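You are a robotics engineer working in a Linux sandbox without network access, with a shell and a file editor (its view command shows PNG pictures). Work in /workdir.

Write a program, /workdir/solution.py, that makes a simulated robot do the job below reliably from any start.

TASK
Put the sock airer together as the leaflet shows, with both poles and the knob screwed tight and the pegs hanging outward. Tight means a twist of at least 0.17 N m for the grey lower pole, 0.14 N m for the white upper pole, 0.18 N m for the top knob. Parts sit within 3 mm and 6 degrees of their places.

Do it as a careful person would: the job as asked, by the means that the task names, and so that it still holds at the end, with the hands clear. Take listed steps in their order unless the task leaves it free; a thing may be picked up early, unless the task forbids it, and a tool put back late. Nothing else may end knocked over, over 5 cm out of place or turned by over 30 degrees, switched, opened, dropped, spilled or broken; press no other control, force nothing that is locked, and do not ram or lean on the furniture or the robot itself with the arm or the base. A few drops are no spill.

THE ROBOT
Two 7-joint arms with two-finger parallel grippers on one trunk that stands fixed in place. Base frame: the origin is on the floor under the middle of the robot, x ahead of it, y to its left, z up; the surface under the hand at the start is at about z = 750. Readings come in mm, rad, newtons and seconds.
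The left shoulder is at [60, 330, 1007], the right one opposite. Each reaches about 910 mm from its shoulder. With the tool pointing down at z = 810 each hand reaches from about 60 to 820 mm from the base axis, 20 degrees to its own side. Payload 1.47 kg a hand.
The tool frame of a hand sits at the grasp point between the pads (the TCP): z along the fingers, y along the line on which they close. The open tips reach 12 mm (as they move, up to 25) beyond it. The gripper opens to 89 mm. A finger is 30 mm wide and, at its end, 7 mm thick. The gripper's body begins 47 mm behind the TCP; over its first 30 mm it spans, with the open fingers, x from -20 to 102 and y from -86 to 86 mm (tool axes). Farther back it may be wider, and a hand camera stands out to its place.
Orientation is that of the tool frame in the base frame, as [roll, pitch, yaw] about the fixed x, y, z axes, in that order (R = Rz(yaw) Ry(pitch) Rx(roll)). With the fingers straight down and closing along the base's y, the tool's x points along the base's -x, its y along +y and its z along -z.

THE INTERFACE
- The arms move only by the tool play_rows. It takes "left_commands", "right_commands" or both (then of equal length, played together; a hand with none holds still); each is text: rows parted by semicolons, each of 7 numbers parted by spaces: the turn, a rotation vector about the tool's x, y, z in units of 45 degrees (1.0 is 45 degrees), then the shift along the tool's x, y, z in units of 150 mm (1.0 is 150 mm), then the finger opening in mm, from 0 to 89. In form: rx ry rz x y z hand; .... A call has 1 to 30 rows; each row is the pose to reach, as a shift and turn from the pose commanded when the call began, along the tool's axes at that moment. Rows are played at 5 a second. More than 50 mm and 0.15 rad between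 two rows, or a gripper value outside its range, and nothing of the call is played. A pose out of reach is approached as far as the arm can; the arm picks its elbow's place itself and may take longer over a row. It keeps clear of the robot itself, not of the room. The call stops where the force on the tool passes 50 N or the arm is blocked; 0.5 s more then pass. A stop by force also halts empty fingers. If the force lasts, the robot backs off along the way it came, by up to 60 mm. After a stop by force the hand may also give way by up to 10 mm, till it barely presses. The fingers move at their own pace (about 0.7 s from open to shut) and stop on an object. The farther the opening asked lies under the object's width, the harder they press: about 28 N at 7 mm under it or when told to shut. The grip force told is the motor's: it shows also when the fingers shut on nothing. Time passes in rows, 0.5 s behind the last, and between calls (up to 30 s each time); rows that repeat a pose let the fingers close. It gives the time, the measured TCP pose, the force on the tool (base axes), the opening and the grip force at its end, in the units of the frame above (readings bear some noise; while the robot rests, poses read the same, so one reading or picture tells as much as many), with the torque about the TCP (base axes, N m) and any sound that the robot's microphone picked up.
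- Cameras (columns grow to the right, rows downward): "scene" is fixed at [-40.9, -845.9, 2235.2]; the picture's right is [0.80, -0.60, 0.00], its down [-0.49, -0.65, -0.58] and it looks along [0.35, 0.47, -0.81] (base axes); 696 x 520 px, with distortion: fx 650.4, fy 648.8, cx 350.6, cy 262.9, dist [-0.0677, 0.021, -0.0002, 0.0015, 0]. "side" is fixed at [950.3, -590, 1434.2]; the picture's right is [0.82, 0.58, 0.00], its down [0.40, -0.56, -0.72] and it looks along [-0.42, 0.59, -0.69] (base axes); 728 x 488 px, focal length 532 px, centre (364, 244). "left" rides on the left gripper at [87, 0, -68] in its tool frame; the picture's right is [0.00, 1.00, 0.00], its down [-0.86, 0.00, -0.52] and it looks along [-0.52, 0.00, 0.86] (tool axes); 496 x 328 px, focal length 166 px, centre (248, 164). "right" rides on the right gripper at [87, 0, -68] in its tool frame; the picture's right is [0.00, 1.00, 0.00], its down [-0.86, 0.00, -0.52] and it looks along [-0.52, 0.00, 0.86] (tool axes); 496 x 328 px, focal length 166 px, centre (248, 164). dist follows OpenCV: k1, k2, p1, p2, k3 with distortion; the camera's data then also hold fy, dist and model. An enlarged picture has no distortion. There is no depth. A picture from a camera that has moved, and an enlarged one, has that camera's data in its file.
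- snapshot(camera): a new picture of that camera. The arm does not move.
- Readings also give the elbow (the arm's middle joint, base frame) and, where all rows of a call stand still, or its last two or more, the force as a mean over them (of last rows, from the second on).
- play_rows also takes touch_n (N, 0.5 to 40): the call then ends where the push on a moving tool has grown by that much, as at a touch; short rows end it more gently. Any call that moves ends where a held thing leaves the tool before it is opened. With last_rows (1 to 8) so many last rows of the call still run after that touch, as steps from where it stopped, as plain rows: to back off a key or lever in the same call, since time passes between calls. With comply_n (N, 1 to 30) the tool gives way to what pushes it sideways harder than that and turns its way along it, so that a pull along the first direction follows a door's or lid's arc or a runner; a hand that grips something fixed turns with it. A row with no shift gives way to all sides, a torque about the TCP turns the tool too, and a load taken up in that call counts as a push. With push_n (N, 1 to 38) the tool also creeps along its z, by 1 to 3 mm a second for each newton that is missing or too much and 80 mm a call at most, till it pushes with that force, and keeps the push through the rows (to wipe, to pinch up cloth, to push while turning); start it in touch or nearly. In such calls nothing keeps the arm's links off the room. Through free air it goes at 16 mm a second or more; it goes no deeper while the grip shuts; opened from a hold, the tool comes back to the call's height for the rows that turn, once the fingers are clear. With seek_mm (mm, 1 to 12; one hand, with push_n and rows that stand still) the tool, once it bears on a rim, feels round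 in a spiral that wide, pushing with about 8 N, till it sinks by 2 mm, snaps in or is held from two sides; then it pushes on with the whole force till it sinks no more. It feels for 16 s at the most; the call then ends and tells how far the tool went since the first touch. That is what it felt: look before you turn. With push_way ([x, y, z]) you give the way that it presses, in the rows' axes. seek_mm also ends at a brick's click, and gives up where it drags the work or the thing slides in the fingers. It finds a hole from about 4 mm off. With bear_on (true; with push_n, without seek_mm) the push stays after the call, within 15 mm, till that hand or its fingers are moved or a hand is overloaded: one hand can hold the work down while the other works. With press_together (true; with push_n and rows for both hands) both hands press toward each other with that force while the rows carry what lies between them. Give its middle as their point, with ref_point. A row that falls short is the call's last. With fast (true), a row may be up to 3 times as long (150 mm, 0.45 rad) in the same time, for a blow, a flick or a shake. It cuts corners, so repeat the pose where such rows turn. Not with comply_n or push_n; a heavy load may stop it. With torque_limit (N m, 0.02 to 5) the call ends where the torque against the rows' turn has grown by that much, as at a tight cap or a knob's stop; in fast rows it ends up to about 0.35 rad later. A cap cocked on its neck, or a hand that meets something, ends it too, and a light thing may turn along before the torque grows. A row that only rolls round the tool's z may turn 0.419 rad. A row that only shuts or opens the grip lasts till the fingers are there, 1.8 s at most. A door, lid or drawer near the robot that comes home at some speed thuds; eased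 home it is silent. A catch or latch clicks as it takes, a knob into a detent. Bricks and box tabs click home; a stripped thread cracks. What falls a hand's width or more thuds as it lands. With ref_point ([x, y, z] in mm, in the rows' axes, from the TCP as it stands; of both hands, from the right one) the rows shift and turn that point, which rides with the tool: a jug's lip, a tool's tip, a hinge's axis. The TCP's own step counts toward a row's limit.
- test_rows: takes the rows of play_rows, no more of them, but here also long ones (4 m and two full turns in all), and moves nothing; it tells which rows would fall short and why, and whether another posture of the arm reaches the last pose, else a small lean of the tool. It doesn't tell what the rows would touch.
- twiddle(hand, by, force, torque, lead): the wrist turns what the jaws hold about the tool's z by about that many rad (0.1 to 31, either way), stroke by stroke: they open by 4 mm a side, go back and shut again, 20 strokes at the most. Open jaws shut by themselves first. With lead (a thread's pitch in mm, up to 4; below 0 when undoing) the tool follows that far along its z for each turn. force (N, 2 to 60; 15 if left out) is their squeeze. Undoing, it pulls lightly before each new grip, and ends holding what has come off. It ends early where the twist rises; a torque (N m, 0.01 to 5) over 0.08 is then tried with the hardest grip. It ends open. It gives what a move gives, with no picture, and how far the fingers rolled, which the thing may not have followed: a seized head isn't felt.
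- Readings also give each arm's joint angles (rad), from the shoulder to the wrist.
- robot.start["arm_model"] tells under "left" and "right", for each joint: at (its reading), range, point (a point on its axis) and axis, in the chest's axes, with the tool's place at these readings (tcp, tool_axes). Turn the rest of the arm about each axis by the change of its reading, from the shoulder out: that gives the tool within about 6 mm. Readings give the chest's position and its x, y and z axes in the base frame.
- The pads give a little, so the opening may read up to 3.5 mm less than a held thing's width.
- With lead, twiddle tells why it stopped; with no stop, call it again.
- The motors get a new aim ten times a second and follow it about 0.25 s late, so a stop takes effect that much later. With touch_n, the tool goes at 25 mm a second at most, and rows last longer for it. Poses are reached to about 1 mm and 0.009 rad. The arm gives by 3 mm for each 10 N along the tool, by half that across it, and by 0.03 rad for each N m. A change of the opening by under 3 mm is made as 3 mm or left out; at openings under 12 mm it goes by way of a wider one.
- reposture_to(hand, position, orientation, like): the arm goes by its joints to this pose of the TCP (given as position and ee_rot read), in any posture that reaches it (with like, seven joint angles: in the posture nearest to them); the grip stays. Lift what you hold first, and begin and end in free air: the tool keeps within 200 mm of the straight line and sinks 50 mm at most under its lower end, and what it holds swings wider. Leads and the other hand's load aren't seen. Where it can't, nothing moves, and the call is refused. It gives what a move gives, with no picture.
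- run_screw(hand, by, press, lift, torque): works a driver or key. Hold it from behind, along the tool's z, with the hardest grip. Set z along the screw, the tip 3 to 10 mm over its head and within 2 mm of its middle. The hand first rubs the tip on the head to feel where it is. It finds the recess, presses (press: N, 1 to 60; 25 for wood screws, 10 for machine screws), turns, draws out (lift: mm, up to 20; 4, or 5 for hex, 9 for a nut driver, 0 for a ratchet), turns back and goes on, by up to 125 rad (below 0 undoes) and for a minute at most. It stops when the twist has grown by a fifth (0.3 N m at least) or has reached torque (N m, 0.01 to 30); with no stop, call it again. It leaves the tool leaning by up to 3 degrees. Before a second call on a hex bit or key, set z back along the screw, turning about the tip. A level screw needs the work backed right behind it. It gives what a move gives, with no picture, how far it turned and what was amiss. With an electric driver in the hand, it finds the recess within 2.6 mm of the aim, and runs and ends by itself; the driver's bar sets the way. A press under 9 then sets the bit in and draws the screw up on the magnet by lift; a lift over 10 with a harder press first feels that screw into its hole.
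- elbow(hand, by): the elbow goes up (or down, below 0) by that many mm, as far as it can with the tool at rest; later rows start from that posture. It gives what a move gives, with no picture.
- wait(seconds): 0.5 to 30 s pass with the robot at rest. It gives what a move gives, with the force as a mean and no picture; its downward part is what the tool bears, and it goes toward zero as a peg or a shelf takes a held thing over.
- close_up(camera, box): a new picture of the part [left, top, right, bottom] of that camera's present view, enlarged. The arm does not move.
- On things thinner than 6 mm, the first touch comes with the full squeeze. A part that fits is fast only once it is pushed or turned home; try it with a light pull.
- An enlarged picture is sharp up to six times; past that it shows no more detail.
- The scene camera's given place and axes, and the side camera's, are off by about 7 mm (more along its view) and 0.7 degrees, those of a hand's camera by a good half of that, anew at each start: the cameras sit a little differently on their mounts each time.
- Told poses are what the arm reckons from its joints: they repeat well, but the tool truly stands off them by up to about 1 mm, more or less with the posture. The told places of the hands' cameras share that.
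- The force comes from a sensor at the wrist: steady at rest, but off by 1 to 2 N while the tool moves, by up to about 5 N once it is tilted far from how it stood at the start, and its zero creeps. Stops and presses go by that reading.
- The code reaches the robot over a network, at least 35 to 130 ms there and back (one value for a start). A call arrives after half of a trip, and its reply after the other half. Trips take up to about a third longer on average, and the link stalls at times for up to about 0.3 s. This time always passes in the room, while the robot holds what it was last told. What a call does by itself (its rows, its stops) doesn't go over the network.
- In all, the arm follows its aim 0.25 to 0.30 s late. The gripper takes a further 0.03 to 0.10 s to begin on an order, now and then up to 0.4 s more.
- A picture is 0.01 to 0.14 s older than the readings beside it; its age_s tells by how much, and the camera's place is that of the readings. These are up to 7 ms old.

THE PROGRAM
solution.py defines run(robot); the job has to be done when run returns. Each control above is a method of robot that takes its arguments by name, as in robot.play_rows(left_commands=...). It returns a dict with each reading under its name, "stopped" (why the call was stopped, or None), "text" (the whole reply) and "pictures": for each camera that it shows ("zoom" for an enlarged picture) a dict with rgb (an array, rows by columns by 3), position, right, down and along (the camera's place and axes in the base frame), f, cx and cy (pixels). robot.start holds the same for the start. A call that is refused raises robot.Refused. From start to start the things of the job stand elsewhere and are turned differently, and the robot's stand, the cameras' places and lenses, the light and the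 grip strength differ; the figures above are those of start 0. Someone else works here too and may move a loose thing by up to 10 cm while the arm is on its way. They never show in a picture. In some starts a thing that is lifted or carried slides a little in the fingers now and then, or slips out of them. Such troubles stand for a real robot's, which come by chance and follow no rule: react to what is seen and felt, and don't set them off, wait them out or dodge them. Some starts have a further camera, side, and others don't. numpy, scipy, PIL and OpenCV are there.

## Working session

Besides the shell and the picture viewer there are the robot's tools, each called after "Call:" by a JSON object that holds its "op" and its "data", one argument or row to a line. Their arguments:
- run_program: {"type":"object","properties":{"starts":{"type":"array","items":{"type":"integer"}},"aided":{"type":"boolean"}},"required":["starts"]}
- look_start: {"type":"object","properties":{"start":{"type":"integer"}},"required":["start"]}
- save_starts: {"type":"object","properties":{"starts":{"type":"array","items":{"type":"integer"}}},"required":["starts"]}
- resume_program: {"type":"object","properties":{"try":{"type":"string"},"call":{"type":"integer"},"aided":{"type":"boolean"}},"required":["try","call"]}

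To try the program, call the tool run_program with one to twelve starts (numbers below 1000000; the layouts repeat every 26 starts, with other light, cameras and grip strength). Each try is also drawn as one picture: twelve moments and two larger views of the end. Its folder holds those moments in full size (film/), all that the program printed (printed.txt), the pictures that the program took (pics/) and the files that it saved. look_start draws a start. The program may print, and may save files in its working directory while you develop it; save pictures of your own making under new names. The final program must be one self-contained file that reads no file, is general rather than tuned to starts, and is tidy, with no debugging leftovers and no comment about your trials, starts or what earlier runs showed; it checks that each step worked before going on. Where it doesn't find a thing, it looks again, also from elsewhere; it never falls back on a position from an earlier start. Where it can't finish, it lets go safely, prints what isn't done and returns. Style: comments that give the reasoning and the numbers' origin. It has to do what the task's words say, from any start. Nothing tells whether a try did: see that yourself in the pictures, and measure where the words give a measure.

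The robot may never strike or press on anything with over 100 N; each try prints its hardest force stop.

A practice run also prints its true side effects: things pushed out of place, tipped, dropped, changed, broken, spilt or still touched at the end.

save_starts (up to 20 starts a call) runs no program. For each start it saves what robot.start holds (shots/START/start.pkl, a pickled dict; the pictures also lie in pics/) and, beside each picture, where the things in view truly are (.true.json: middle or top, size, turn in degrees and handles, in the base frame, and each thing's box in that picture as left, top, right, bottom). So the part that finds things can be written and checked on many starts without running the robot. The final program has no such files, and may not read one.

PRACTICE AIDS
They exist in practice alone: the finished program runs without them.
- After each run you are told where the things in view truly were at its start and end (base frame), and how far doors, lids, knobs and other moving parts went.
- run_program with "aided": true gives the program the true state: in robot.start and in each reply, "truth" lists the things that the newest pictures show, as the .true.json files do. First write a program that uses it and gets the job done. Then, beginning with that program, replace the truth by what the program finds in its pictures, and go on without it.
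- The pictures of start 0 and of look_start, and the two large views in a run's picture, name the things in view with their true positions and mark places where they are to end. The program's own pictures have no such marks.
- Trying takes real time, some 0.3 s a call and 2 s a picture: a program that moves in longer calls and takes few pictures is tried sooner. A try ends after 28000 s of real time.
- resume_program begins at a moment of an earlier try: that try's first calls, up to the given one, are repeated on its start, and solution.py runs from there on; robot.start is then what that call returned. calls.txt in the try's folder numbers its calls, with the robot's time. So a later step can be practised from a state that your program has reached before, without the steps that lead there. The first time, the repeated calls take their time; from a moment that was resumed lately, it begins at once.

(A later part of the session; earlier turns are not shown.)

```bash
cd /workdir && cat src/a_geom.py src/b_shapes.py
```

```text
import functools
import itertools

import cv2
import numpy as np
from scipy.spatial.transform import Rotation

cv2.setNumThreads(1)

# ----------------------------------------------------------------------------------------
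# Poses: 4 x 4 matrices, in mm.
# ----------------------------------------------------------------------------------------
DEG = np.pi / 180
X, Y, Z = np.eye(3)


def pose(p=(0, 0, 0), R=None):
    T = np.eye(4)
    T[:3, 3] = p
    if R is not None:
        T[:3, :3] = R
    return T


def shift(x=0.0, y=0.0, z=0.0):
    return pose((x, y, z))


def turn(vector):
    return pose(R=cv2.Rodrigues(np.asarray(vector, float))[0])


def turn_of(T):
    return Rotation.from_matrix(T[:3, :3]).as_rotvec()


def inv(T):
    return pose(-T[:3, :3].T @ T[:3, 3], T[:3, :3].T)


def apply(T, points):
    return np.asarray(points, float) @ T[:3, :3].T + T[:3, 3]


def norm(v):
    return np.sqrt(np.sum(np.square(v), axis=-1))


def unit(v):
    return np.asarray(v, float) / (norm(v)[..., None] + 1e-12)


def dot(a, b):
    return np.sum(a * b, axis=-1)


def cross(a, b):
    """np.cross without its overhead, which would dominate the inner loops."""
    return a[..., (1, 2, 0)] * b[..., (2, 0, 1)] - a[..., (2, 0, 1)] * b[..., (1, 2, 0)]


def angle(a, b):
    return np.arccos(np.clip(dot(unit(a), unit(b)), -1, 1))


def wrap(a, period=2 * np.pi):
    return (a + period / 2) % period - period / 2


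def heading(T):
    return np.arctan2(T[1, 0], T[0, 0])


def frame_zy(p, z, y):
    """The pose at p with that z axis, and with its y axis as near to y as can be."""
    z = unit(z)
    x = unit(cross(np.asarray(y, float), z))
    return pose(p, np.column_stack([x, cross(z, x), z]))


def swing(a, b):
    """The shortest turn that takes direction a to direction b."""
    return turn(unit(cross(a, b) + 1e-9 * X) * angle(a, b))


def between(A, B, share):
    T = A @ turn(turn_of(inv(A) @ B) * share)
    T[:3, 3] += (B[:3, 3] - A[:3, 3]) * share
    return T


def apart(A, B):
    """Distance and angle between two poses."""
    return norm(A[:3, 3] - B[:3, 3]), norm(turn_of(inv(A) @ B))


def ramp(v, low, high):
    return np.clip((v - low) / (high - low), 0, 1)


def circle(n):
    a = (np.arange(n) + 0.5) * 2 * np.pi / n
    return np.column_stack([np.cos(a), np.sin(a), np.zeros(n)])


# ----------------------------------------------------------------------------------------
# Shapes: convex blocks (for hiding and clearance) and points along edges (for measuring).
# ----------------------------------------------------------------------------------------
class Shape:
    def __init__(self, name, tint=None, step=2.0):
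        self.name, self.tint, self.step = name, tint, step
        self.blocks = []    # (corners, face normals, face offsets)
        self.tubes = []     # (radius, z0, z1) of round sides, whose outline depends on the view
        self.edges = []     # rows of point, tangent, the two faces' normals, radius of rounding

    def edge(self, points, tangent, face1, face2, rounding=0.0):
        points, tangent, face1, face2 = np.broadcast_arrays(points, tangent, face1, face2)
        core = points - rounding * (face1 + face2) / (1 + dot(face1, face2))[:, None]
        self.edges.append(np.column_stack([core, tangent, face1, face2, np.full(len(core), rounding)]))
        return self

    def line(self, a, b, face1, face2, rounding=0.0):
        a, b = np.asarray(a, float), np.asarray(b, float)
        length, n = norm(b - a), int(norm(b - a) / self.step + 0.71)
        along = rounding + (np.arange(n) + 0.5) / max(n, 1) * (length - 2 * rounding)
        return self.edge(a + along[:, None] * unit(b - a), unit(b - a), face1, face2, rounding)

    def ring(self, radius, z, up, out=1, rounding=0.0):
        """A circular edge between a face that looks up or down and one that looks out or in."""
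        way = circle(max(16, 4 * int(radius / self.step + 0.71)))
        return self.edge(way * radius + z * Z, cross(Z, way), up * Z, out * way, rounding)

    def prism(self, outline, low, high, T=np.eye(4), rounding=0.0, edges=True):
        """A convex outline, counter-clockwise in T's x and y, drawn out along T's z."""
        outline, up = np.asarray(outline, float), T[:3, 2]
        under, over = (apply(T, np.column_stack([outline, np.full(len(outline), z)])) for z in (low, high))
        sides = unit(cross(np.roll(under, -1, 0) - under, up))
        self.blocks.append((np.vstack([under, over]), np.vstack([sides, up, -up]),
                            np.r_[dot(sides, under), up @ over[0], -up @ under[0]]))
        for i in range(len(outline) if edges else 0):
            self.line(under[i - 1], under[i], sides[i - 1], -up, rounding)
            self.line(over[i - 1], over[i], sides[i - 1], up, rounding)
            if sides[i - 1] @ sides[i] < 0.8:
                self.line(under[i], over[i], sides[i - 1], sides[i], rounding)
        return self

    def box(self, x0, x1, y0, y1, z0, z1, **more):
        (x0, x1), (y0, y1) = sorted((x0, x1)), sorted((y0, y1))
        return self.prism([(x0, y0), (x1, y0), (x1, y1), (x0, y1)], z0, z1, **more)

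    def tube(self, radius, z0, z1, rounding=0.0):
        self.tubes.append((radius, z0 + rounding, z1 - rounding))
        return self.ring(radius, z0, -1, 1, rounding).ring(radius, z1, 1, 1, rounding)

    def drum(self, radius, z0, z1, rounding=0.0):
        outline = circle(8 if radius < 6 else 12 if radius < 20 else 24)[:, :2] * radius
        return self.prism(outline, z0, z1, edges=False).tube(radius, z0, z1, rounding)

    def join(self):
        """Drops those of the edges so far that lie on or in another block, as they do not show."""
        e = self.done().table
        sharp = e[:, :3] + e[:, 12:] * (e[:, 6:9] + e[:, 9:12]) / (1 + dot(e[:, 6:9], e[:, 9:12]))[:, None]
        for a, b in ((e[:, 6:9], e[:, 9:12]), (e[:, 9:12], e[:, 6:9])):
            sharp[self.distance(sharp + 0.15 * a - 0.1 * b) <= 0] = np.nan
        self.edges = [e[~np.isnan(sharp[:, 0])]]
        return self.done()

    def done(self):
        self.corners = np.vstack([b[0] for b in self.blocks])
        self.normals = np.vstack([b[1] for b in self.blocks]).astype(np.float32)
        self.offsets = np.concatenate([b[2] for b in self.blocks]).astype(np.float32)
        self.firsts = np.cumsum([0] + [len(b[2]) for b in self.blocks[:-1]])
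        self.low, self.high = self.corners.min(0), self.corners.max(0)
        self.middle = (self.low + self.high) / 2
        self.radius = norm(self.corners - self.middle).max()
        self.table = np.vstack(self.edges + [np.empty((0, 13))])
        return self

    def wire(self):
        """Points along all the blocks' edges: where convex blocks meet, an edge of one is in the other."""
        points = []
        for corners, _, _ in self.blocks:
            under, over = np.split(corners, 2)
            for a, b in (*zip(under, over), *zip(under, np.roll(under, 1, 0)), *zip(over, np.roll(over, 1, 0))):
                points.append(np.linspace(a, b, int(norm(b - a) / (2 * self.step)) + 2))
        return np.unique(np.vstack(points).round(2), axis=0)

    def distance(self, points):
        """Distance of points from the shape, below 0 inside; too short, if anything, at corners."""
        if not len(points):
            return np.empty(0)
        over = self.normals @ points.T.astype(np.float32) - self.offsets[:, None]
        return np.maximum.reduceat(over, self.firsts).min(0)

    def crosses(self, eye, points, until=1.0, grow=0.0):
        """Whether the rays from eye through points meet the shape within that share of their way."""
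        gap = (self.offsets + grow - self.normals @ eye).astype(np.float32)[:, None]
        rate = self.normals @ (points - eye).T.astype(np.float32)
        rate[rate == 0] = 1e-9
        at = gap / rate
        enter = np.maximum.reduceat(np.where(rate < 0, at, 0), self.firsts)
        leave = np.minimum.reduceat(np.where(rate > 0, at, until), self.firsts)
        return (enter < leave).any(0)

    def outline(self, eye):
        """Edge points that show from eye: place, tangent, outward way, whether on the silhouette."""
        e = self.table
        core, tangent, face1, face2 = e[:, :3], e[:, 3:6], e[:, 6:9], e[:, 9:12]
        sight = unit(eye - core)
        front1, front2 = dot(face1, sight), dot(face2, sight)
        out = unit(cross(tangent, sight))
        out *= np.sign(dot(out, face1 + face2) + 1e-9)[:, None]
        contour = (front1 > 0) != (front2 > 0)
        # A crease next to a face seen nearly edge on cannot be told from the contour beside it.
        shown = (contour | (np.minimum(front1, front2) > 0.2)) & (np.abs(dot(tangent, sight)) < 0.96)
        places = [core + e[:, 12:] * np.where(contour[:, None], out, unit(face1 + face2))]
        tangents, outs, contours, shows = [tangent], [out], [contour], [shown]
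        far = max(norm(eye[:2]), 1e-6)
        for (radius, z0, z1), side in itertools.product(self.tubes, (-1, 1)):
            a = np.arctan2(eye[1], eye[0]) + side * np.arccos(min(1, radius / far))
            way, n = np.array([np.cos(a), np.sin(a), 0]), int((z1 - z0) / min(self.step, 2) + 0.71)
            places.append(way * radius + np.outer(z0 + (np.arange(n) + 0.5) * (z1 - z0) / max(n, 1), Z))
            tangents.append(np.tile(Z, (n, 1)))
            outs.append(np.tile(way, (n, 1)))
            contours.append(np.ones(n, bool))
            shows.append(np.full(n, far > radius and far > 0.2 * norm(eye)))
        places, tangents, outs, contours, shown = map(np.concatenate, (places, tangents, outs, contours, shows))
        beside = (places + 0.9 * outs * contours[:, None] + 1.5 * unit(eye - places))[shown]
        outer = contours.copy()
        outer[shown] &= ~self.crosses(eye, beside, until=9.0)
        shown[shown] = ~self.crosses(eye, beside)
        return places, tangents, outs, outer, shown


class Frame:
    """A pose that a fit may adjust."""

    def __init__(self, T):
        self.T = np.array(T, float)


class Body(Frame):
    """A shape at a pose: in the base frame, or in that of a carrier (a hand)."""

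    def __init__(self, shape, T, carrier=None):
        super().__init__(T)
        self.shape, self.carrier = shape, carrier
        self.quality = 0.0

    @property
    def world(self):
        return self.T if self.carrier is None else self.carrier.T @ self.T

    @property
    def middle(self):
        return apply(self.world, self.shape.middle)

    def distance(self, points, far=40.0):
        local = apply(inv(self.world), points)
        near = ((local > self.shape.low - far) & (local < self.shape.high + far)).all(1)
        d = np.full(len(local), far)
        d[near] = np.minimum(far, self.shape.distance(local[near]))
        return d

    def hides(self, eye, points, grow=1.0):
        sight, to_middle = points - eye, self.middle - eye
        share = np.clip(sight @ to_middle / dot(sight, sight), 0, 1)
        hidden = norm(sight * share[:, None] - to_middle) < self.shape.radius + grow
        if hidden.any():
            back = inv(self.world)
            short = points[hidden] - unit(sight[hidden]) * 4 * grow
            hidden[hidden] = self.shape.crosses(apply(back, eye), apply(back, short), grow=grow)
        return hidden


# ----------------------------------------------------------------------------------------
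# The things. Their sizes were measured on enlarged pictures; a part's z is up as it is fitted.
# ----------------------------------------------------------------------------------------
TABLE_Z = 750.0
BOARD_THICK = 8.0
ACROSS = pose(R=np.column_stack([Y, Z, X]))     # for outlines drawn in y and z
SIXTHS = [turn(Z * k * 60 * DEG) for k in range(6)]


def with_stud(shape, z0, z1):
    """An M8 stud with a chamfered end."""
    shape.prism(circle(8)[:, :2] * 4.1, z0, z1 - 1, edges=False).ring(2.95, z1, 1)
    shape.tubes.append((4.09, z0 + 1, z1 - 2))
    return shape.done()


def make_foot():
    s = Shape("foot", "dark", 3).prism(circle(24)[:, :2] * 74, 0, 13.5, edges=False)
    return with_stud(s.ring(74.85, 0, -1, 1, 2.9).ring(74.85, 13.6, 1, 1, 1.8), 14, 34)


def make_dish():
    s = Shape("dish", "blue", 3).prism(circle(24)[:, :2] * 56, 0, 3, edges=False)
    for k in range(18):
        s.prism([(54, 0), (55.5, 0), (59.8, 18), (58, 18)], -10, 10, turn(Z * k * 20 * DEG) @ ACROSS, edges=False)
    return s.ring(56.5, 0, -1).ring(61.05, 18, 1).ring(57.9, 18, 1, -1).ring(4.35, 3.5, 1, -1).done()


def make_hub():
    s = Shape("hub", "teal").prism(circle(24)[:, :2] * 40, 0, 28, edges=False).ring(40, 0, -1).ring(4.4, 28, 1, -1)
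    s.tubes.append((40, 0, 16))
    a = np.linspace(9, 51, 12) * DEG
    for T in SIXTHS:
        out, side, way = T[:3, 0], T[:3, 1], apply(T, np.column_stack([np.cos(a), np.sin(a), 0 * a]))
        s.edge(way * 40 + 28 * Z, cross(Z, way), Z, way).line(*apply(T, [(12.1, -4, 28), (12.1, 4, 28)]), Z, out)
        for k in (-1, 1):
            s.line(*apply(T, [(13, 4.3 * k, 28), (39, 4.3 * k, 28)]), Z, -k * side)
    return s.done()


def make_arm():
    """x runs outward from the hook's middle; z is 0 on the bar's underside."""
    s = Shape("arm", "white").box(-2.9, 103.9, -4, 4, 0, 9.8, rounding=0.6)
    return s.box(-2.9, 3, -4, 4, -18, 0, rounding=0.6).box(95.1, 100.9, -2.9, 2.9, 9.8, 24.8, rounding=0.6).join()


def make_peg():
    """The origin is in the square socket's lower mouth; the clip is on the +x side."""
    s = Shape("peg", "orange", 1.5).box(-6.5, 6.5, -6.5, 6.5, 0, 15.9, rounding=0.6)
    s.box(6.5, 13, -3.8, 3.8, 5.5, 11.9, rounding=0.6)
    jaw = [(2.7, -41.3), (4.2, -39.3), (4.95, -15)]
    s.prism(jaw + [(-y, z) for y, z in jaw[::-1]], 12, 21.9, ACROSS, 0.4)
    for k in (1, -1):
        s.prism([(0.3 * k, -15), (4.95 * k, -15), (8.4 * k, 17.85), (5.85 * k, 17.85)][::k], 12, 21.9, ACROSS, 0.4)
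    s.join()
    for (z, up), (u, v) in itertools.product(((0, -Z), (15.9, Z)), ((X, Y), (Y, X), (-X, Y), (-Y, X))):
        s.line(3.55 * u - 3 * v + z * Z, 3.55 * u + 3 * v + z * Z, up, -u)
    return s.done()


def make_rack():
    """The origin is under the middle of the six arms, which lie 50 mm apart and point along -y."""
    s = Shape("rack", "wood", 4).box(-160, 160, -184, 66, 0, 8).box(-145, 145, -125, -113, 8, 54.5)
    s.box(-145, 145, 28.5, 38.5, 8, 28).box(-145, 145, -29, -19, 8, 28)
    for x in range(-125, 126, 50):
        s.box(x - 3, x + 3, -122, -116, 54.5, 69, edges=False)
        for k in (-1, 1):
            s.box(x + 5 * k, x + 11 * k, 28.5, 38.5, 28, 34, edges=False)
    return s.join()


def tip_of(opening):
    """How far the fingertips reach beyond the TCP: they swing on 55 mm links, 12 mm open, 25 at most."""
    return np.sqrt(55.0 ** 2 - (opening / 2 - 9) ** 2) - 29.9


@functools.cache
def gripper(opening, whole=True):
    """The hand in the tool frame, or its fingers alone."""
    s, y, z = Shape("hand", "dark", 2.5), opening / 2, tip_of(opening)
    for k in (1, -1):
        s.box(-16, 16, k * y, k * (y + 6.5), z - 38, z, edges=False)
        s.box(-10, 10, k * (y + 6), k * (y + 13), z - 38, z - 7, edges=False)
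        links = [(y + 2, z - 37), (13, -72), (46, -90), (y + 50 - opening ** 2 / 900, z - 61 - opening / 5.5),
                 (y + 19, z - 39)]
        s.prism([(k * a, b) for a, b in links][::k], -15, 15, ACROSS, edges=False)
    if not whole:
        return s.done()
    sideways = pose(R=np.column_stack([X, Z, -Y]))
    s.prism([(24, -47), (-24, -47), (-39, -150), (39, -150)], -51, 51, sideways, edges=False)
    s.prism([(90, -50), (70, -62), (30, -115), (36, -130), (98, -90), (110, -72)], -16, 16, sideways, edges=False)
    return s.box(-60, -30, -19, 19, -140, -83, edges=False).done()


def fingertips(opening):
    """The straight parts of the fingertips' outline, as the hand's own camera sees them."""
    s, y, z = Shape("fingertips", "dark", 1.5), opening / 2 + 0.12, tip_of(opening)
    for k in (1, -1):
        s.box(-10, 10, k * (y + 1), k * (y + 3), z - 30, z - 8, edges=False)
        s.line((-11, k * y, z - 1.25), (11, k * y, z - 1.25), Z, -k * Y)
        s.line((-14.6, k * y, z - 30), (-14.6, k * y, z - 5), -X, -k * Y)
        s.line((16, k * (y + 5.94), z - 13), (16, k * (y + 5.94), z - 5), X, k * Y)
        s.edge([(14.9, k * (y + a), z - 1.15) for a in np.linspace(2.7, 5.1, 6)], Y, X, Z)
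    return s.done()


FOOT, DISH, HUB, ARM, PEG, RACK = make_foot(), make_dish(), make_hub(), make_arm(), make_peg(), make_rack()
LOWER = with_stud(Shape("grey pole", "dark").drum(12.5, 0, 70), 70, 83)
UPPER = with_stud(Shape("white pole", "white").drum(12.5, 0, 64), 64, 124)
DISC = Shape("lock disc", "white").drum(34, 0, 4).drum(14, 4, 16).join().ring(4.4, 16, 1, -1).done()
KNOB = Shape("knob", "teal").drum(16, 0, 22).done()
BOARD = Shape("board", "wood", 5).box(-160, 160, -125, 125, 0, BOARD_THICK).done()
```

```bash
cd /workdir && cat src/c_vision.py
```

```text
# ----------------------------------------------------------------------------------------
# Measuring: the shapes' edges are fitted to the edges in pictures.
# ----------------------------------------------------------------------------------------
def tint_of(rgb, tint):
    """How much white-balanced colours are like a part of that tint, and unlike what it lies on."""
    r, g, b = (rgb[..., i] + 4.0 for i in range(3))
    if tint == "orange":        # green is about half of red; on the wooden boards, three quarters
        return ramp(1 - g / r, 0.31, 0.40) * ramp(r, 22, 34)
    if tint == "teal":
        return ramp(1 - r / g, 0.22, 0.40) * ramp(g / b, 0.75, 0.88) * ramp(g, 14, 24)
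    if tint == "blue":
        return ramp(1 - r / b, 0.28, 0.42) * ramp(b / g, 1.15, 1.30) * ramp(b, 20, 32)
    if tint == "wood":
        return ramp(1 - b / r, 0.15, 0.35)
    return 0.8 * (np.log(b) if tint == "white" else -np.log(r))


class View:
    """A picture, with the pose of the hand (station) and of the camera on that hand (mount)."""

    def __init__(self, picture, station, mount, gains=1.0, own=()):
        self.rgb, self.gains = picture["rgb"], np.float32(gains)
        self.f, self.centre = picture["f"], np.array([picture["cx"], picture["cy"]]) - 0.5
        self.size = np.array(self.rgb.shape[1::-1])
        self.station, self.mount, self.own = station, mount, list(own)
        self.smooth = cv2.GaussianBlur(self.rgb.astype(np.float32), (0, 0), 0.9) * self.gains
        self.tint = functools.cache(lambda tint: tint_of(self.smooth, tint).astype(np.float32))
        self.clear = functools.cache(lambda others: 1 - self.cover([*self.own, *others], 1))

    @property
    def camera(self):
        return self.station.T @ self.mount.T

    @property
    def eye(self):
        return self.camera[:3, 3]

    def project(self, points):
        c = apply(inv(self.camera), points)
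        return self.centre + self.f * c[..., :2] / np.maximum(c[..., 2:], 1.0)

    def inside(self, pixels, border=2):
        return ((pixels > border) & (pixels < self.size - 1 - border)).all(-1)

    def ray(self, pixels):
        xy = (np.asarray(pixels, float) - self.centre) / self.f
        return unit(np.concatenate([xy, np.ones_like(xy[..., :1])], -1)) @ self.camera[:3, :3].T

    def on_level(self, pixels, z):
        way = self.ray(pixels)
        return self.eye + way * (z - self.eye[2]) / np.minimum(way[..., 2:], -1e-3)

    def cover(self, bodies, grow=0):
        """A mask of the pixels that the bodies take up."""
        mask = np.zeros(self.rgb.shape[:2], np.uint8)
        for body in bodies:
            for corners, _, _ in body.shape.blocks:
                points = apply(body.world, corners)
                if apply(inv(self.camera), points)[:, 2].min() > 5:
                    cv2.fillConvexPoly(mask, cv2.convexHull(np.int32(self.project(points) * 4)), 1, shift=2)
        return cv2.dilate(mask, np.ones((2 * grow + 1,) * 2, np.uint8)).astype(np.float32)

    def hidden(self, points, others=()):
        eye, hidden = self.eye, np.zeros(len(points), bool)
        for body in [*self.own, *others]:
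            hidden |= body.hides(eye, points)
        return hidden


def sample(image, pixels):
    return cv2.remap(image, pixels.astype(np.float32), None, cv2.INTER_LINEAR, borderMode=cv2.BORDER_REPLICATE)


def find_edges(body, view, reach, others):
    """Looks for each visible edge point of body within reach (mm) across its expected place.

    Gives the points, the pixels that a mm's shift of each moves it across its edge, how many
    pixels off the edge was found, a weight (0: none found), and whether it is on the silhouette.
    """
    W, C = body.world, view.camera
    places, tangents, outs, outer, shown = body.shape.outline(apply(inv(W), C[:3, 3]))
    points = apply(W, places)
    pixels = view.project(points)
    shown &= view.inside(pixels, 4)
    shown[shown] = ~view.hidden(points[shown], [o for o in others if o is not body])
    points, pixels, outer = points[shown], pixels[shown], outer[shown]
    if not len(points):
        return None
    along = unit(view.project(points + 0.1 * tangents[shown] @ W[:3, :3].T) - pixels)
    across = along[:, ::-1] * (1, -1)
    across *= np.sign(dot(across, view.project(points + 0.1 * outs[shown] @ W[:3, :3].T) - pixels))[:, None]
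    c = apply(inv(C), points)
    scale = view.f / c[:, 2]
    lever = np.column_stack([across, -dot(across, c[:, :2]) / c[:, 2]]) * scale[:, None] @ C[:3, :3].T

    span = max(2.0, reach * np.median(scale))
    steps = np.arange(-int(span) - 4, int(span) + 5)
    strip = pixels[:, None] + across[:, None] * steps[:, None]
    colours = sum(sample(view.smooth, strip + along[:, None] * k) for k in (-1.5, 0, 1.5)) / 3
    change = norm(colours[:, 3:-1] - colours[:, 1:-3])
    contrast = change / (colours[:, 2:-2].mean(-1) + 25)
    tint = tint_of(colours, body.shape.tint)
    fall = np.clip(tint[:, :-4] - tint[:, 4:], 0, 0.6) * outer[:, None]
    peak = (change[:, 1:-1] >= change[:, :-2]) & (change[:, 1:-1] > change[:, 2:]) & (contrast[:, 1:-1] > 0.03)
    strength = (np.minimum(contrast, 0.2) * (1 + 10 * fall))[:, 1:-1] * peak
    best = np.argmax(strength * np.exp(-np.square(steps[3:-3] / span)), 1)
    rows = np.arange(len(best))
    before, top, after = (change[rows, best + k] for k in range(3))
    off = steps[3:-3][best] + np.clip(0.5 * (before - after) / (before - 2 * top + after - 1e-6), -0.5, 0.5)
    weight = ramp(strength[rows, best], 0.02, 0.12) * np.where(outer, 1.0, 0.4)
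    body.shown, body.across = shown, across  #DEV
    return points, lever, off, weight, outer


def fit(bodies, views, free, reaches=(6, 4, 2.5, 1.5, 1, 0.7), others=()):
    """Adjusts frames by least squares till the bodies' edges lie on those in the views.

    free maps each frame to how far off it may be: (rad, mm), or six values for its own axes.
    Each body's quality becomes the share of its visible edges that were found in their place.
    """
    slots = {frame: slice(6 * i, 6 * i + 6) for i, frame in enumerate(free)}
    began = {frame: inv(frame.T) for frame in free}
    prior = np.concatenate([np.repeat(s, 6 // len(s)) for s in free.values()] + [[]]) ** -2.0
    for reach in (*reaches, None):
        drift = np.concatenate([np.r_[turn_of(began[f] @ f.T), (began[f] @ f.T)[:3, 3]] for f in free] + [[]])
        A, b = np.diag(prior), -prior * drift
        for body in bodies:
            hits, seen = 0.0, 0.0
            for view in views:
                found = find_edges(body, view, reach or 0.7, [*bodies, *others])
                if found is None:
                    continue
                points, lever, off, weight, outer = found
                per_mm = norm(lever)
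                hits += np.sum(np.where(outer, 1, 0.4) * (weight > 0.05) * (np.abs(off) < 0.8 + 0.3 * per_mm))
                seen += np.sum(np.where(outer, 1, 0.4))
                if reach is None:
                    continue
                # Neighbouring points share their errors, so each counts as good to 0.4 mm only.
                weight = weight / (1 + np.square(off / (0.3 + 0.3 * reach * per_mm))) ** 2
                weight /= np.square(0.4 * per_mm) + 0.5
                J = np.zeros((len(off), len(b)))
                for frame, W, sign in ((body, body.world, 1), (view.station, view.station.T, -1),
                                       (view.mount, view.camera, -1),
                                       (body.carrier, body.carrier and body.carrier.T, 1)):
                    if frame in slots:
                        R = W[:3, :3]
                        J[:, slots[frame]] += sign * np.hstack([cross(points - W[:3, 3], lever) @ R, lever @ R])
                A += J.T @ (J * weight[:, None])
                b += J.T @ (weight * off)
            body.quality, body.seen = hits / (seen + 5), seen
        if reach is not None and free:
            step = np.linalg.solve(A, b)
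            for frame, slot in slots.items():
                frame.T = frame.T @ pose(step[slot][3:]) @ turn(step[slot][:3])
    return min(body.quality for body in bodies)


def sweep(shape, lies, views, low, high, others=(), step=3.0, most=5):
    """Likely poses of a shape: slides it, in each of the lies, over the area from low to high (x, y),
    and ranks the places by how much the tint falls across its silhouette."""
    grid = np.stack(np.meshgrid(*[np.arange(-8, 9) * step] * 2, [0.0]), -1).reshape(-1, 1, 3)
    places, found = [np.arange(a + 8 * step, b + 8 * step, 17 * step) for a, b in zip(low, high)], []
    for x, y in itertools.product(*places):
        near = grid + (x, y, TABLE_Z + 15)
        if shape.tint in ("teal", "blue") and max(sample(v.tint(shape.tint), v.project(near)).max() for v in views) < 0.5:
            continue
        for lie in lies:
            T, total, count = shift(x, y) @ lie, 0.0, 0.0
            for view in views:
                points, _, outs, outer, shown = shape.outline(apply(inv(T), view.eye))
                some = np.flatnonzero(outer & shown)
                some = some[np.linspace(0, len(some) - 1, 36).astype(int)]
                inner, beyond = (view.project(grid + apply(T, points[some] + k * step * outs[some])) for k in (-1, 1))
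                tint, clear = view.tint(shape.tint), view.clear(tuple(others))
                valid = sample(clear, beyond) * sample(clear, inner) * view.inside(beyond)
                total += (ramp(sample(tint, inner) - sample(tint, beyond), 0.02, 0.2) * valid).mean(1)
                count += valid.mean(1)
            score = total / (count + 0.3)
            found.append((score.max(), pose(grid[score.argmax(), 0]) @ T))
    found.sort(key=lambda f: -f[0])
    return found[:most]
```

```bash
cd /workdir && cat dev/tools.py dev/base0.py dev/kin0.py mont.py; ls /tmp/*.py
```

```text
import os; os.environ["OPENBLAS_NUM_THREADS"]="1"
import sys,glob,pickle,time,os,json
sys.path.insert(0,'/workdir')
import mont
for _f in sorted(glob.glob('/workdir/src/[a-y]_*.py')): exec(compile(open(_f).read(),_f,'exec'))
np.set_printoptions(precision=2,suppress=True,linewidth=170)
NOM=pose((86.6,0,-67.5),np.array([[0,1,0],[-.8555,0,-.5178],[-.5178,0,.8555]]).T)
NOM[:3,:3]=Rotation.from_matrix(NOM[:3,:3]).as_matrix()
def told(pic): return pose(pic['position'],Rotation.from_matrix(np.column_stack([pic['right'],pic['down'],pic['along']])).as_matrix())
def draw(view,bodies,others=(),k=1,crop=False,gamma=.8):
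    im=(255*(view.rgb/255)**gamma).astype('uint8')
    im=cv2.resize(im,None,fx=k,fy=k,interpolation=cv2.INTER_CUBIC); allp=[]
    for b in bodies:
        r=find_edges(b,view,.7,[*bodies,*others])
        if r is None: continue
        pts,lever,off,w,outer=r
        for p,o,ww,l in zip((view.project(pts)+.5)*k-.5,off,w,norm(lever)):
            ok=ww>.05 and abs(o)<.8+.3*l
            cv2.circle(im,(int(p[0]*16),int(p[1]*16)),12 if k>1 else 6,(0,255,0) if ok else (255,0,255),-1,cv2.LINE_AA,4); allp.append(p)
    if crop and allp:
        a=np.maximum(0,np.min(allp,0)-15).astype(int); b=(np.max(allp,0)+15).astype(int); im=im[a[1]:b[1],a[0]:b[0]]
    return im
def fit_shape(make,par,groups,iters=6,sig=None,reach0=2.5):
    """groups: list of (bodies, views, free, others). Schur-marginalised GN on shape params"""
    par=dict(par); keys=list(par); p0=np.array([par[k] for k in keys])
    for it in range(iters):
        reach=max(.7,reach0*.65**it)
        H=np.diag([1/(sig or {}).get(k,1.5)**2 for k in keys]); g=-H@(np.array([par[k] for k in keys])-p0); cache={}; res=[]
        for bodies,views,free,others in groups:
            for b in bodies:
                if hasattr(b,'arg'):
                    if b.arg not in cache: cache[b.arg]=[make(b.arg,**par)]+[make(b.arg,**{**par,k:par[k]+1e-3}) for k in keys]
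                    b.shape=cache[b.arg][0]
            for f in free:
                if not hasattr(f,'T00'): f.T00=f.T.copy()
            slots={f:slice(6*i,6*i+6) for i,f in enumerate(free)}; n=6*len(free); m=len(keys)
            prior=np.concatenate([np.repeat(s,6//len(s)) for s in free.values()]+[[]])**-2.
            drift=np.concatenate([np.r_[turn_of(inv(f.T00)@f.T),(inv(f.T00)@f.T)[:3,3]] for f in free]+[[]])
            A=np.diag(np.r_[prior,np.zeros(m)]); bb=np.r_[-prior*drift,np.zeros(m)]
            for body in bodies:
                for view in getattr(body,'views',views):
                    r=find_edges(body,view,reach,others)
                    if r is None: continue
                    pts,lever,off,w,outer=r; pm=norm(lever); res+=list((off/pm)[w>.3])
                    w=w/(1+(off/(.3+.3*reach*pm))**2)**2/((.4*pm)**2+.5)
                    J=np.zeros((len(off),n+m))
                    for frame,W,sign in ((body,body.world,1),(view.station,view.station.T,-1),(view.mount,view.camera,-1),(body.carrier,body.carrier and body.carrier.T,1)):
                        if frame in slots: J[:,slots[frame]]+=sign*np.hstack([cross(pts-W[:3,3],lever)@W[:3,:3],lever@W[:3,:3]])
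                    if hasattr(body,'arg'):
                        eye=apply(inv(body.world),view.eye)
                        for j,sh in enumerate(cache[body.arg][1:]):
                            sh.crosses=lambda e,p,until=1:np.zeros(len(p),bool)
                            P=sh.outline(eye)[0]
                            if len(P)==len(body.shown) and np.median(norm(apply(body.world,P[body.shown])-pts))<.01: J[:,n+j]=np.clip(dot(apply(body.world,P[body.shown])-pts,lever)/1e-3,-5*pm,5*pm)
                    A+=J.T@(J*w[:,None]); bb+=J.T@(w*off)
            Ai=np.linalg.inv(A[:n,:n]) if n else np.zeros((0,0))
            H+=A[n:,n:]-A[n:,:n]@Ai@A[:n,n:]; g+=bb[n:]-A[n:,:n]@Ai@bb[:n]
            bodies[0]._sol=(Ai,A[:n,n:],bb[:n],slots)
        d=np.linalg.solve(H,g)
        for k,v in zip(keys,d): par[k]+=v
        for bodies,*_ in groups:
            Ai,B,b1,slots=bodies[0]._sol; st=Ai@(b1-B@d)
            for f,s in slots.items(): f.T=f.T@pose(st[s][3:])@turn(st[s][:3])
    print('med res %.3f'%np.median(np.abs(res)),', '.join('%s=%.2f(%.2f)'%(k,par[k],s) for k,s in zip(keys,np.sqrt(np.diag(np.linalg.inv(H))))))
    return par
def load6(s):
    P=pickle.load(open(f'/workdir/runs/006_start{s}/data.pkl','rb')); M={k:Frame(T) for k,T in pickle.load(open('/workdir/dev/mounts6.pkl','rb'))[s].items()}
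    st={}; G={}
    for d in P['data']:
        if d['side'] not in G:
            px=d['pic']['rgb'][40:200,100:400].reshape(-1,3).astype(float); px=px[(px.min(1)>.72*px.max(1))&(px.mean(1)>60)]; c=np.median(px/px.mean(1)[:,None],0); G[d['side']]=1/c
        k=(d['side'],tuple(d['p']))
        if k not in st: st[k]=Frame(between(told(d['pic'])@inv(NOM),pose(d['p'],d['R']),.5))
        d['mk']=lambda d=d,k=k:View(d['pic'],st[k],M[d['side']],G[d['side']],[Body(gripper(round(d['w']),False),np.eye(4),st[k])])
    P['G']=G
    return P

import inspect
defs=lambda f:{k:float(v.default) for k,v in inspect.signature(f).parameters.items() if k!='arg'}
import json, time, pickle, numpy as np, cv2
from scipy.spatial.transform import Rotation as Rot
np.set_printoptions(precision=2, suppress=True, linewidth=160)
DOWN=np.diag([-1.,1,-1])
def rz(a): return Rot.from_rotvec([0,0,a]).as_matrix()
def ry(a): return Rot.from_rotvec([0,a,0]).as_matrix()
def rx(a): return Rot.from_rotvec([a,0,0]).as_matrix()
D=np.pi/180
class Hand:
    def __init__(s, robot, side):
        s.robot=robot; s.side=side; s.read(robot.start); s.cp=s.p.copy(); s.cR=s.R.copy(); s.open=min(89,s.width)
    def read(s,r):
        k=s.side
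        s.p=np.array(r[k+'_position']); s.R=Rot.from_euler('xyz',r[k+'_ee_rot']).as_matrix()
        s.F=np.array(r[k+'_force']); s.width=r[k+'_grip_width']; s.q=np.array(r[k+'_joint angles']); s.last=r
    def row(s,p,R,o):
        d=s.cR.T@(p-s.cp)/150; w=Rot.from_matrix(s.cR.T@R).as_rotvec()/(np.pi/4)
        return ' '.join('%.5f'%v for v in [*w,*d])+' %.1f'%o
    def move(s,p=None,R=None,o=None,step=40,turn=0.14,hold=0,**kw):
        p=s.cp if p is None else np.array(p,float); R=s.cR if R is None else R
        if o is not None: s.open=o
        p0,R0=s.cp.copy(),s.cR.copy(); w=Rot.from_matrix(R0.T@R).as_rotvec()
        n=int(max(1,np.ceil(np.linalg.norm(p-p0)/step),np.ceil(np.linalg.norm(w)/turn)))
        poses=[(p0+(p-p0)*i/n,R0@Rot.from_rotvec(w*i/n).as_matrix()) for i in range(1,n+1)]+[(p,R)]*hold
        while poses:
            c,poses=poses[:30],poses[30:]
            t=time.time()
            r=s.robot.play_rows(**{s.side+'_commands':';'.join(s.row(a,b,s.open) for a,b in c)},**kw)
            s.read(r); s.cp,s.cR=c[-1]
            print('move',s.side,'%.1fs'%(time.time()-t),len(c),'clock',r['clock'],'p',s.p,'err',s.p-s.cp,Rot.from_matrix(s.cR.T@s.R).as_rotvec()/D,'q',s.q,'F',s.F,'w',s.width,r['stopped'],list(r.get('pictures',{})))
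            if r['stopped'] or kw.get('push_n'):
                print(r['text']); s.cp=s.p.copy(); s.cR=s.R.copy(); break
        return r
    def snap(s): return s.robot.snapshot(camera=s.side)['pictures'][s.side]
    def zoom(s,P,half=41):
        c=s.p+s.R@np.array([87,0,-68.]); v=s.R.T@(np.array(P)-c)
        z=v@[-.519,0,.855]; u=248+166.1*v[1]/z; w=164+166.1*(v@[-.855,0,-.519])/z
        box=[int(u-half),int(w-half*.66),int(u+half),int(w+half*.66)]
        return s.robot.close_up(camera=s.side,box=box)['pictures']['zoom']
    def lookat(s,P,dist,yaw=0,tilt=0):
        R=rz(yaw*D)@DOWN@ry(tilt*D)
        a=R@np.array([-.519,0,.855]); c=np.array(P)-a*dist
        return s.move(c-R@np.array([87,0,-68.]),R)
def rotv(w):
    return cv2.Rodrigues(np.asarray(w,float))[0]
def logr(R): return Rot.from_matrix(R).as_rotvec()
class Kin:
    def __init__(s,start,side):
        m=start['arm_model'][side]; C=np.array(start['chest axes']).T; c=np.array(start['chest position'])
        s.at=np.array(m['at']); s.lo,s.hi=np.array(m['range']).T
        s.pt=np.array(m['point'])@C.T+c; s.ax=np.array(m['axis'])@C.T; s.ax/=np.linalg.norm(s.ax,axis=1)[:,None]
        s.tcp=C@m['tcp']+c; s.R0=Rot.from_matrix(C@np.array(m['tool_axes']).T).as_matrix()
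    def fk(s,q):
        R=np.eye(3); t=np.zeros(3); P=np.empty((7,3)); A=np.empty((7,3))
        for i in range(7):
            P[i]=R@s.pt[i]+t; A[i]=R@s.ax[i]
            R=R@rotv(s.ax[i]*(q[i]-s.at[i])); t=P[i]-R@s.pt[i]
        return R@s.tcp+t,R@s.R0,P,A
    def ik(s,p,R,q,W=np.ones(7),n=60):
        q=np.array(q,float)
        for _ in range(n):
            a,b,P,A=s.fk(q); e=np.r_[(p-a)/300,logr(R@b.T)]
            if np.abs(e).max()<1e-4: return q
            J=np.vstack([np.cross(A,a-P).T/300,A.T])*W
            d=W*(J.T@np.linalg.solve(J@J.T+1e-3*np.eye(6),e)); q=q+d*min(1,.4/np.abs(d).max())
        return None
    def canon(s,p,R):
        v=p-R[:,2]*200-s.pt[0]; az=np.arctan2(v[1],v[0])*s.ax[0][2]
        q=s.ik(p,R,[az,0.1,0,1.9,0,1.2,0],np.array([1,1,0,1,1,1,1.]))
        if q is not None: q[6]=(q[6]+np.pi)%(2*np.pi)-np.pi
        return q
def repo(H,p,R):
    K=Kin(H.robot.start,H.side); p=np.array(p,float); q=K.canon(p,R); t=time.time(); c=H.last['clock']; q0=H.q
    try: r=H.robot.reposture_to(hand=H.side,position=list(p),orientation=list(Rot.from_matrix(R).as_euler('xyz')),like=list(q))
    except H.robot.Refused as e:
        print('refused',e,q); return
    H.read(r); H.cp,H.cR=p,R
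    print('repo %.1fs'%(time.time()-t),'clock',r['clock'],'dq %.2f'%np.abs(q-q0).max(),q,H.q,H.p-p,logr(R.T@H.R)/D,'fk err',K.fk(H.q)[0]-H.p,[l for l in r['text'].split('\n') if not l.startswith(('left_','right_','chest','clock'))])
def lookpose(P,dist,yaw=0,tilt=0):
    R=rz(yaw*D)@DOWN@ry(tilt*D); a=R@np.array([-.519,0,.855]); c=np.array(P)-a*dist
    return c-R@np.array([87,0,-68.]),R
import sys, numpy as np
from PIL import Image, ImageDraw
def mont(ims, cols, out, labels=None, scale=1.0):
    ims=[Image.open(i).convert('RGB') if isinstance(i,str) else (Image.fromarray(i) if isinstance(i,np.ndarray) else i) for i in ims]
    if scale!=1: ims=[i.resize((int(i.width*scale),int(i.height*scale)),Image.LANCZOS) for i in ims]
    w=max(i.width for i in ims); h=max(i.height for i in ims)
    rows=(len(ims)+cols-1)//cols
    M=Image.new('RGB',(w*cols,h*rows))
    d=ImageDraw.Draw(M)
    for k,i in enumerate(ims):
        M.paste(i,((k%cols)*w,(k//cols)*h))
        if labels: d.text(((k%cols)*w+3,(k//cols)*h+3),str(labels[k]),fill=(255,255,0))
    M.save(out)
if __name__=='__main__':
    mont(sys.argv[4:],int(sys.argv[2]),sys.argv[1],labels=[a.split('/')[-1] for a in sys.argv[4:]],scale=float(sys.argv[3]))
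/tmp/cal.py
/tmp/det.py
/tmp/k.py
/tmp/o.py
/tmp/peg.py
/tmp/rk.py
/tmp/sh.py
```

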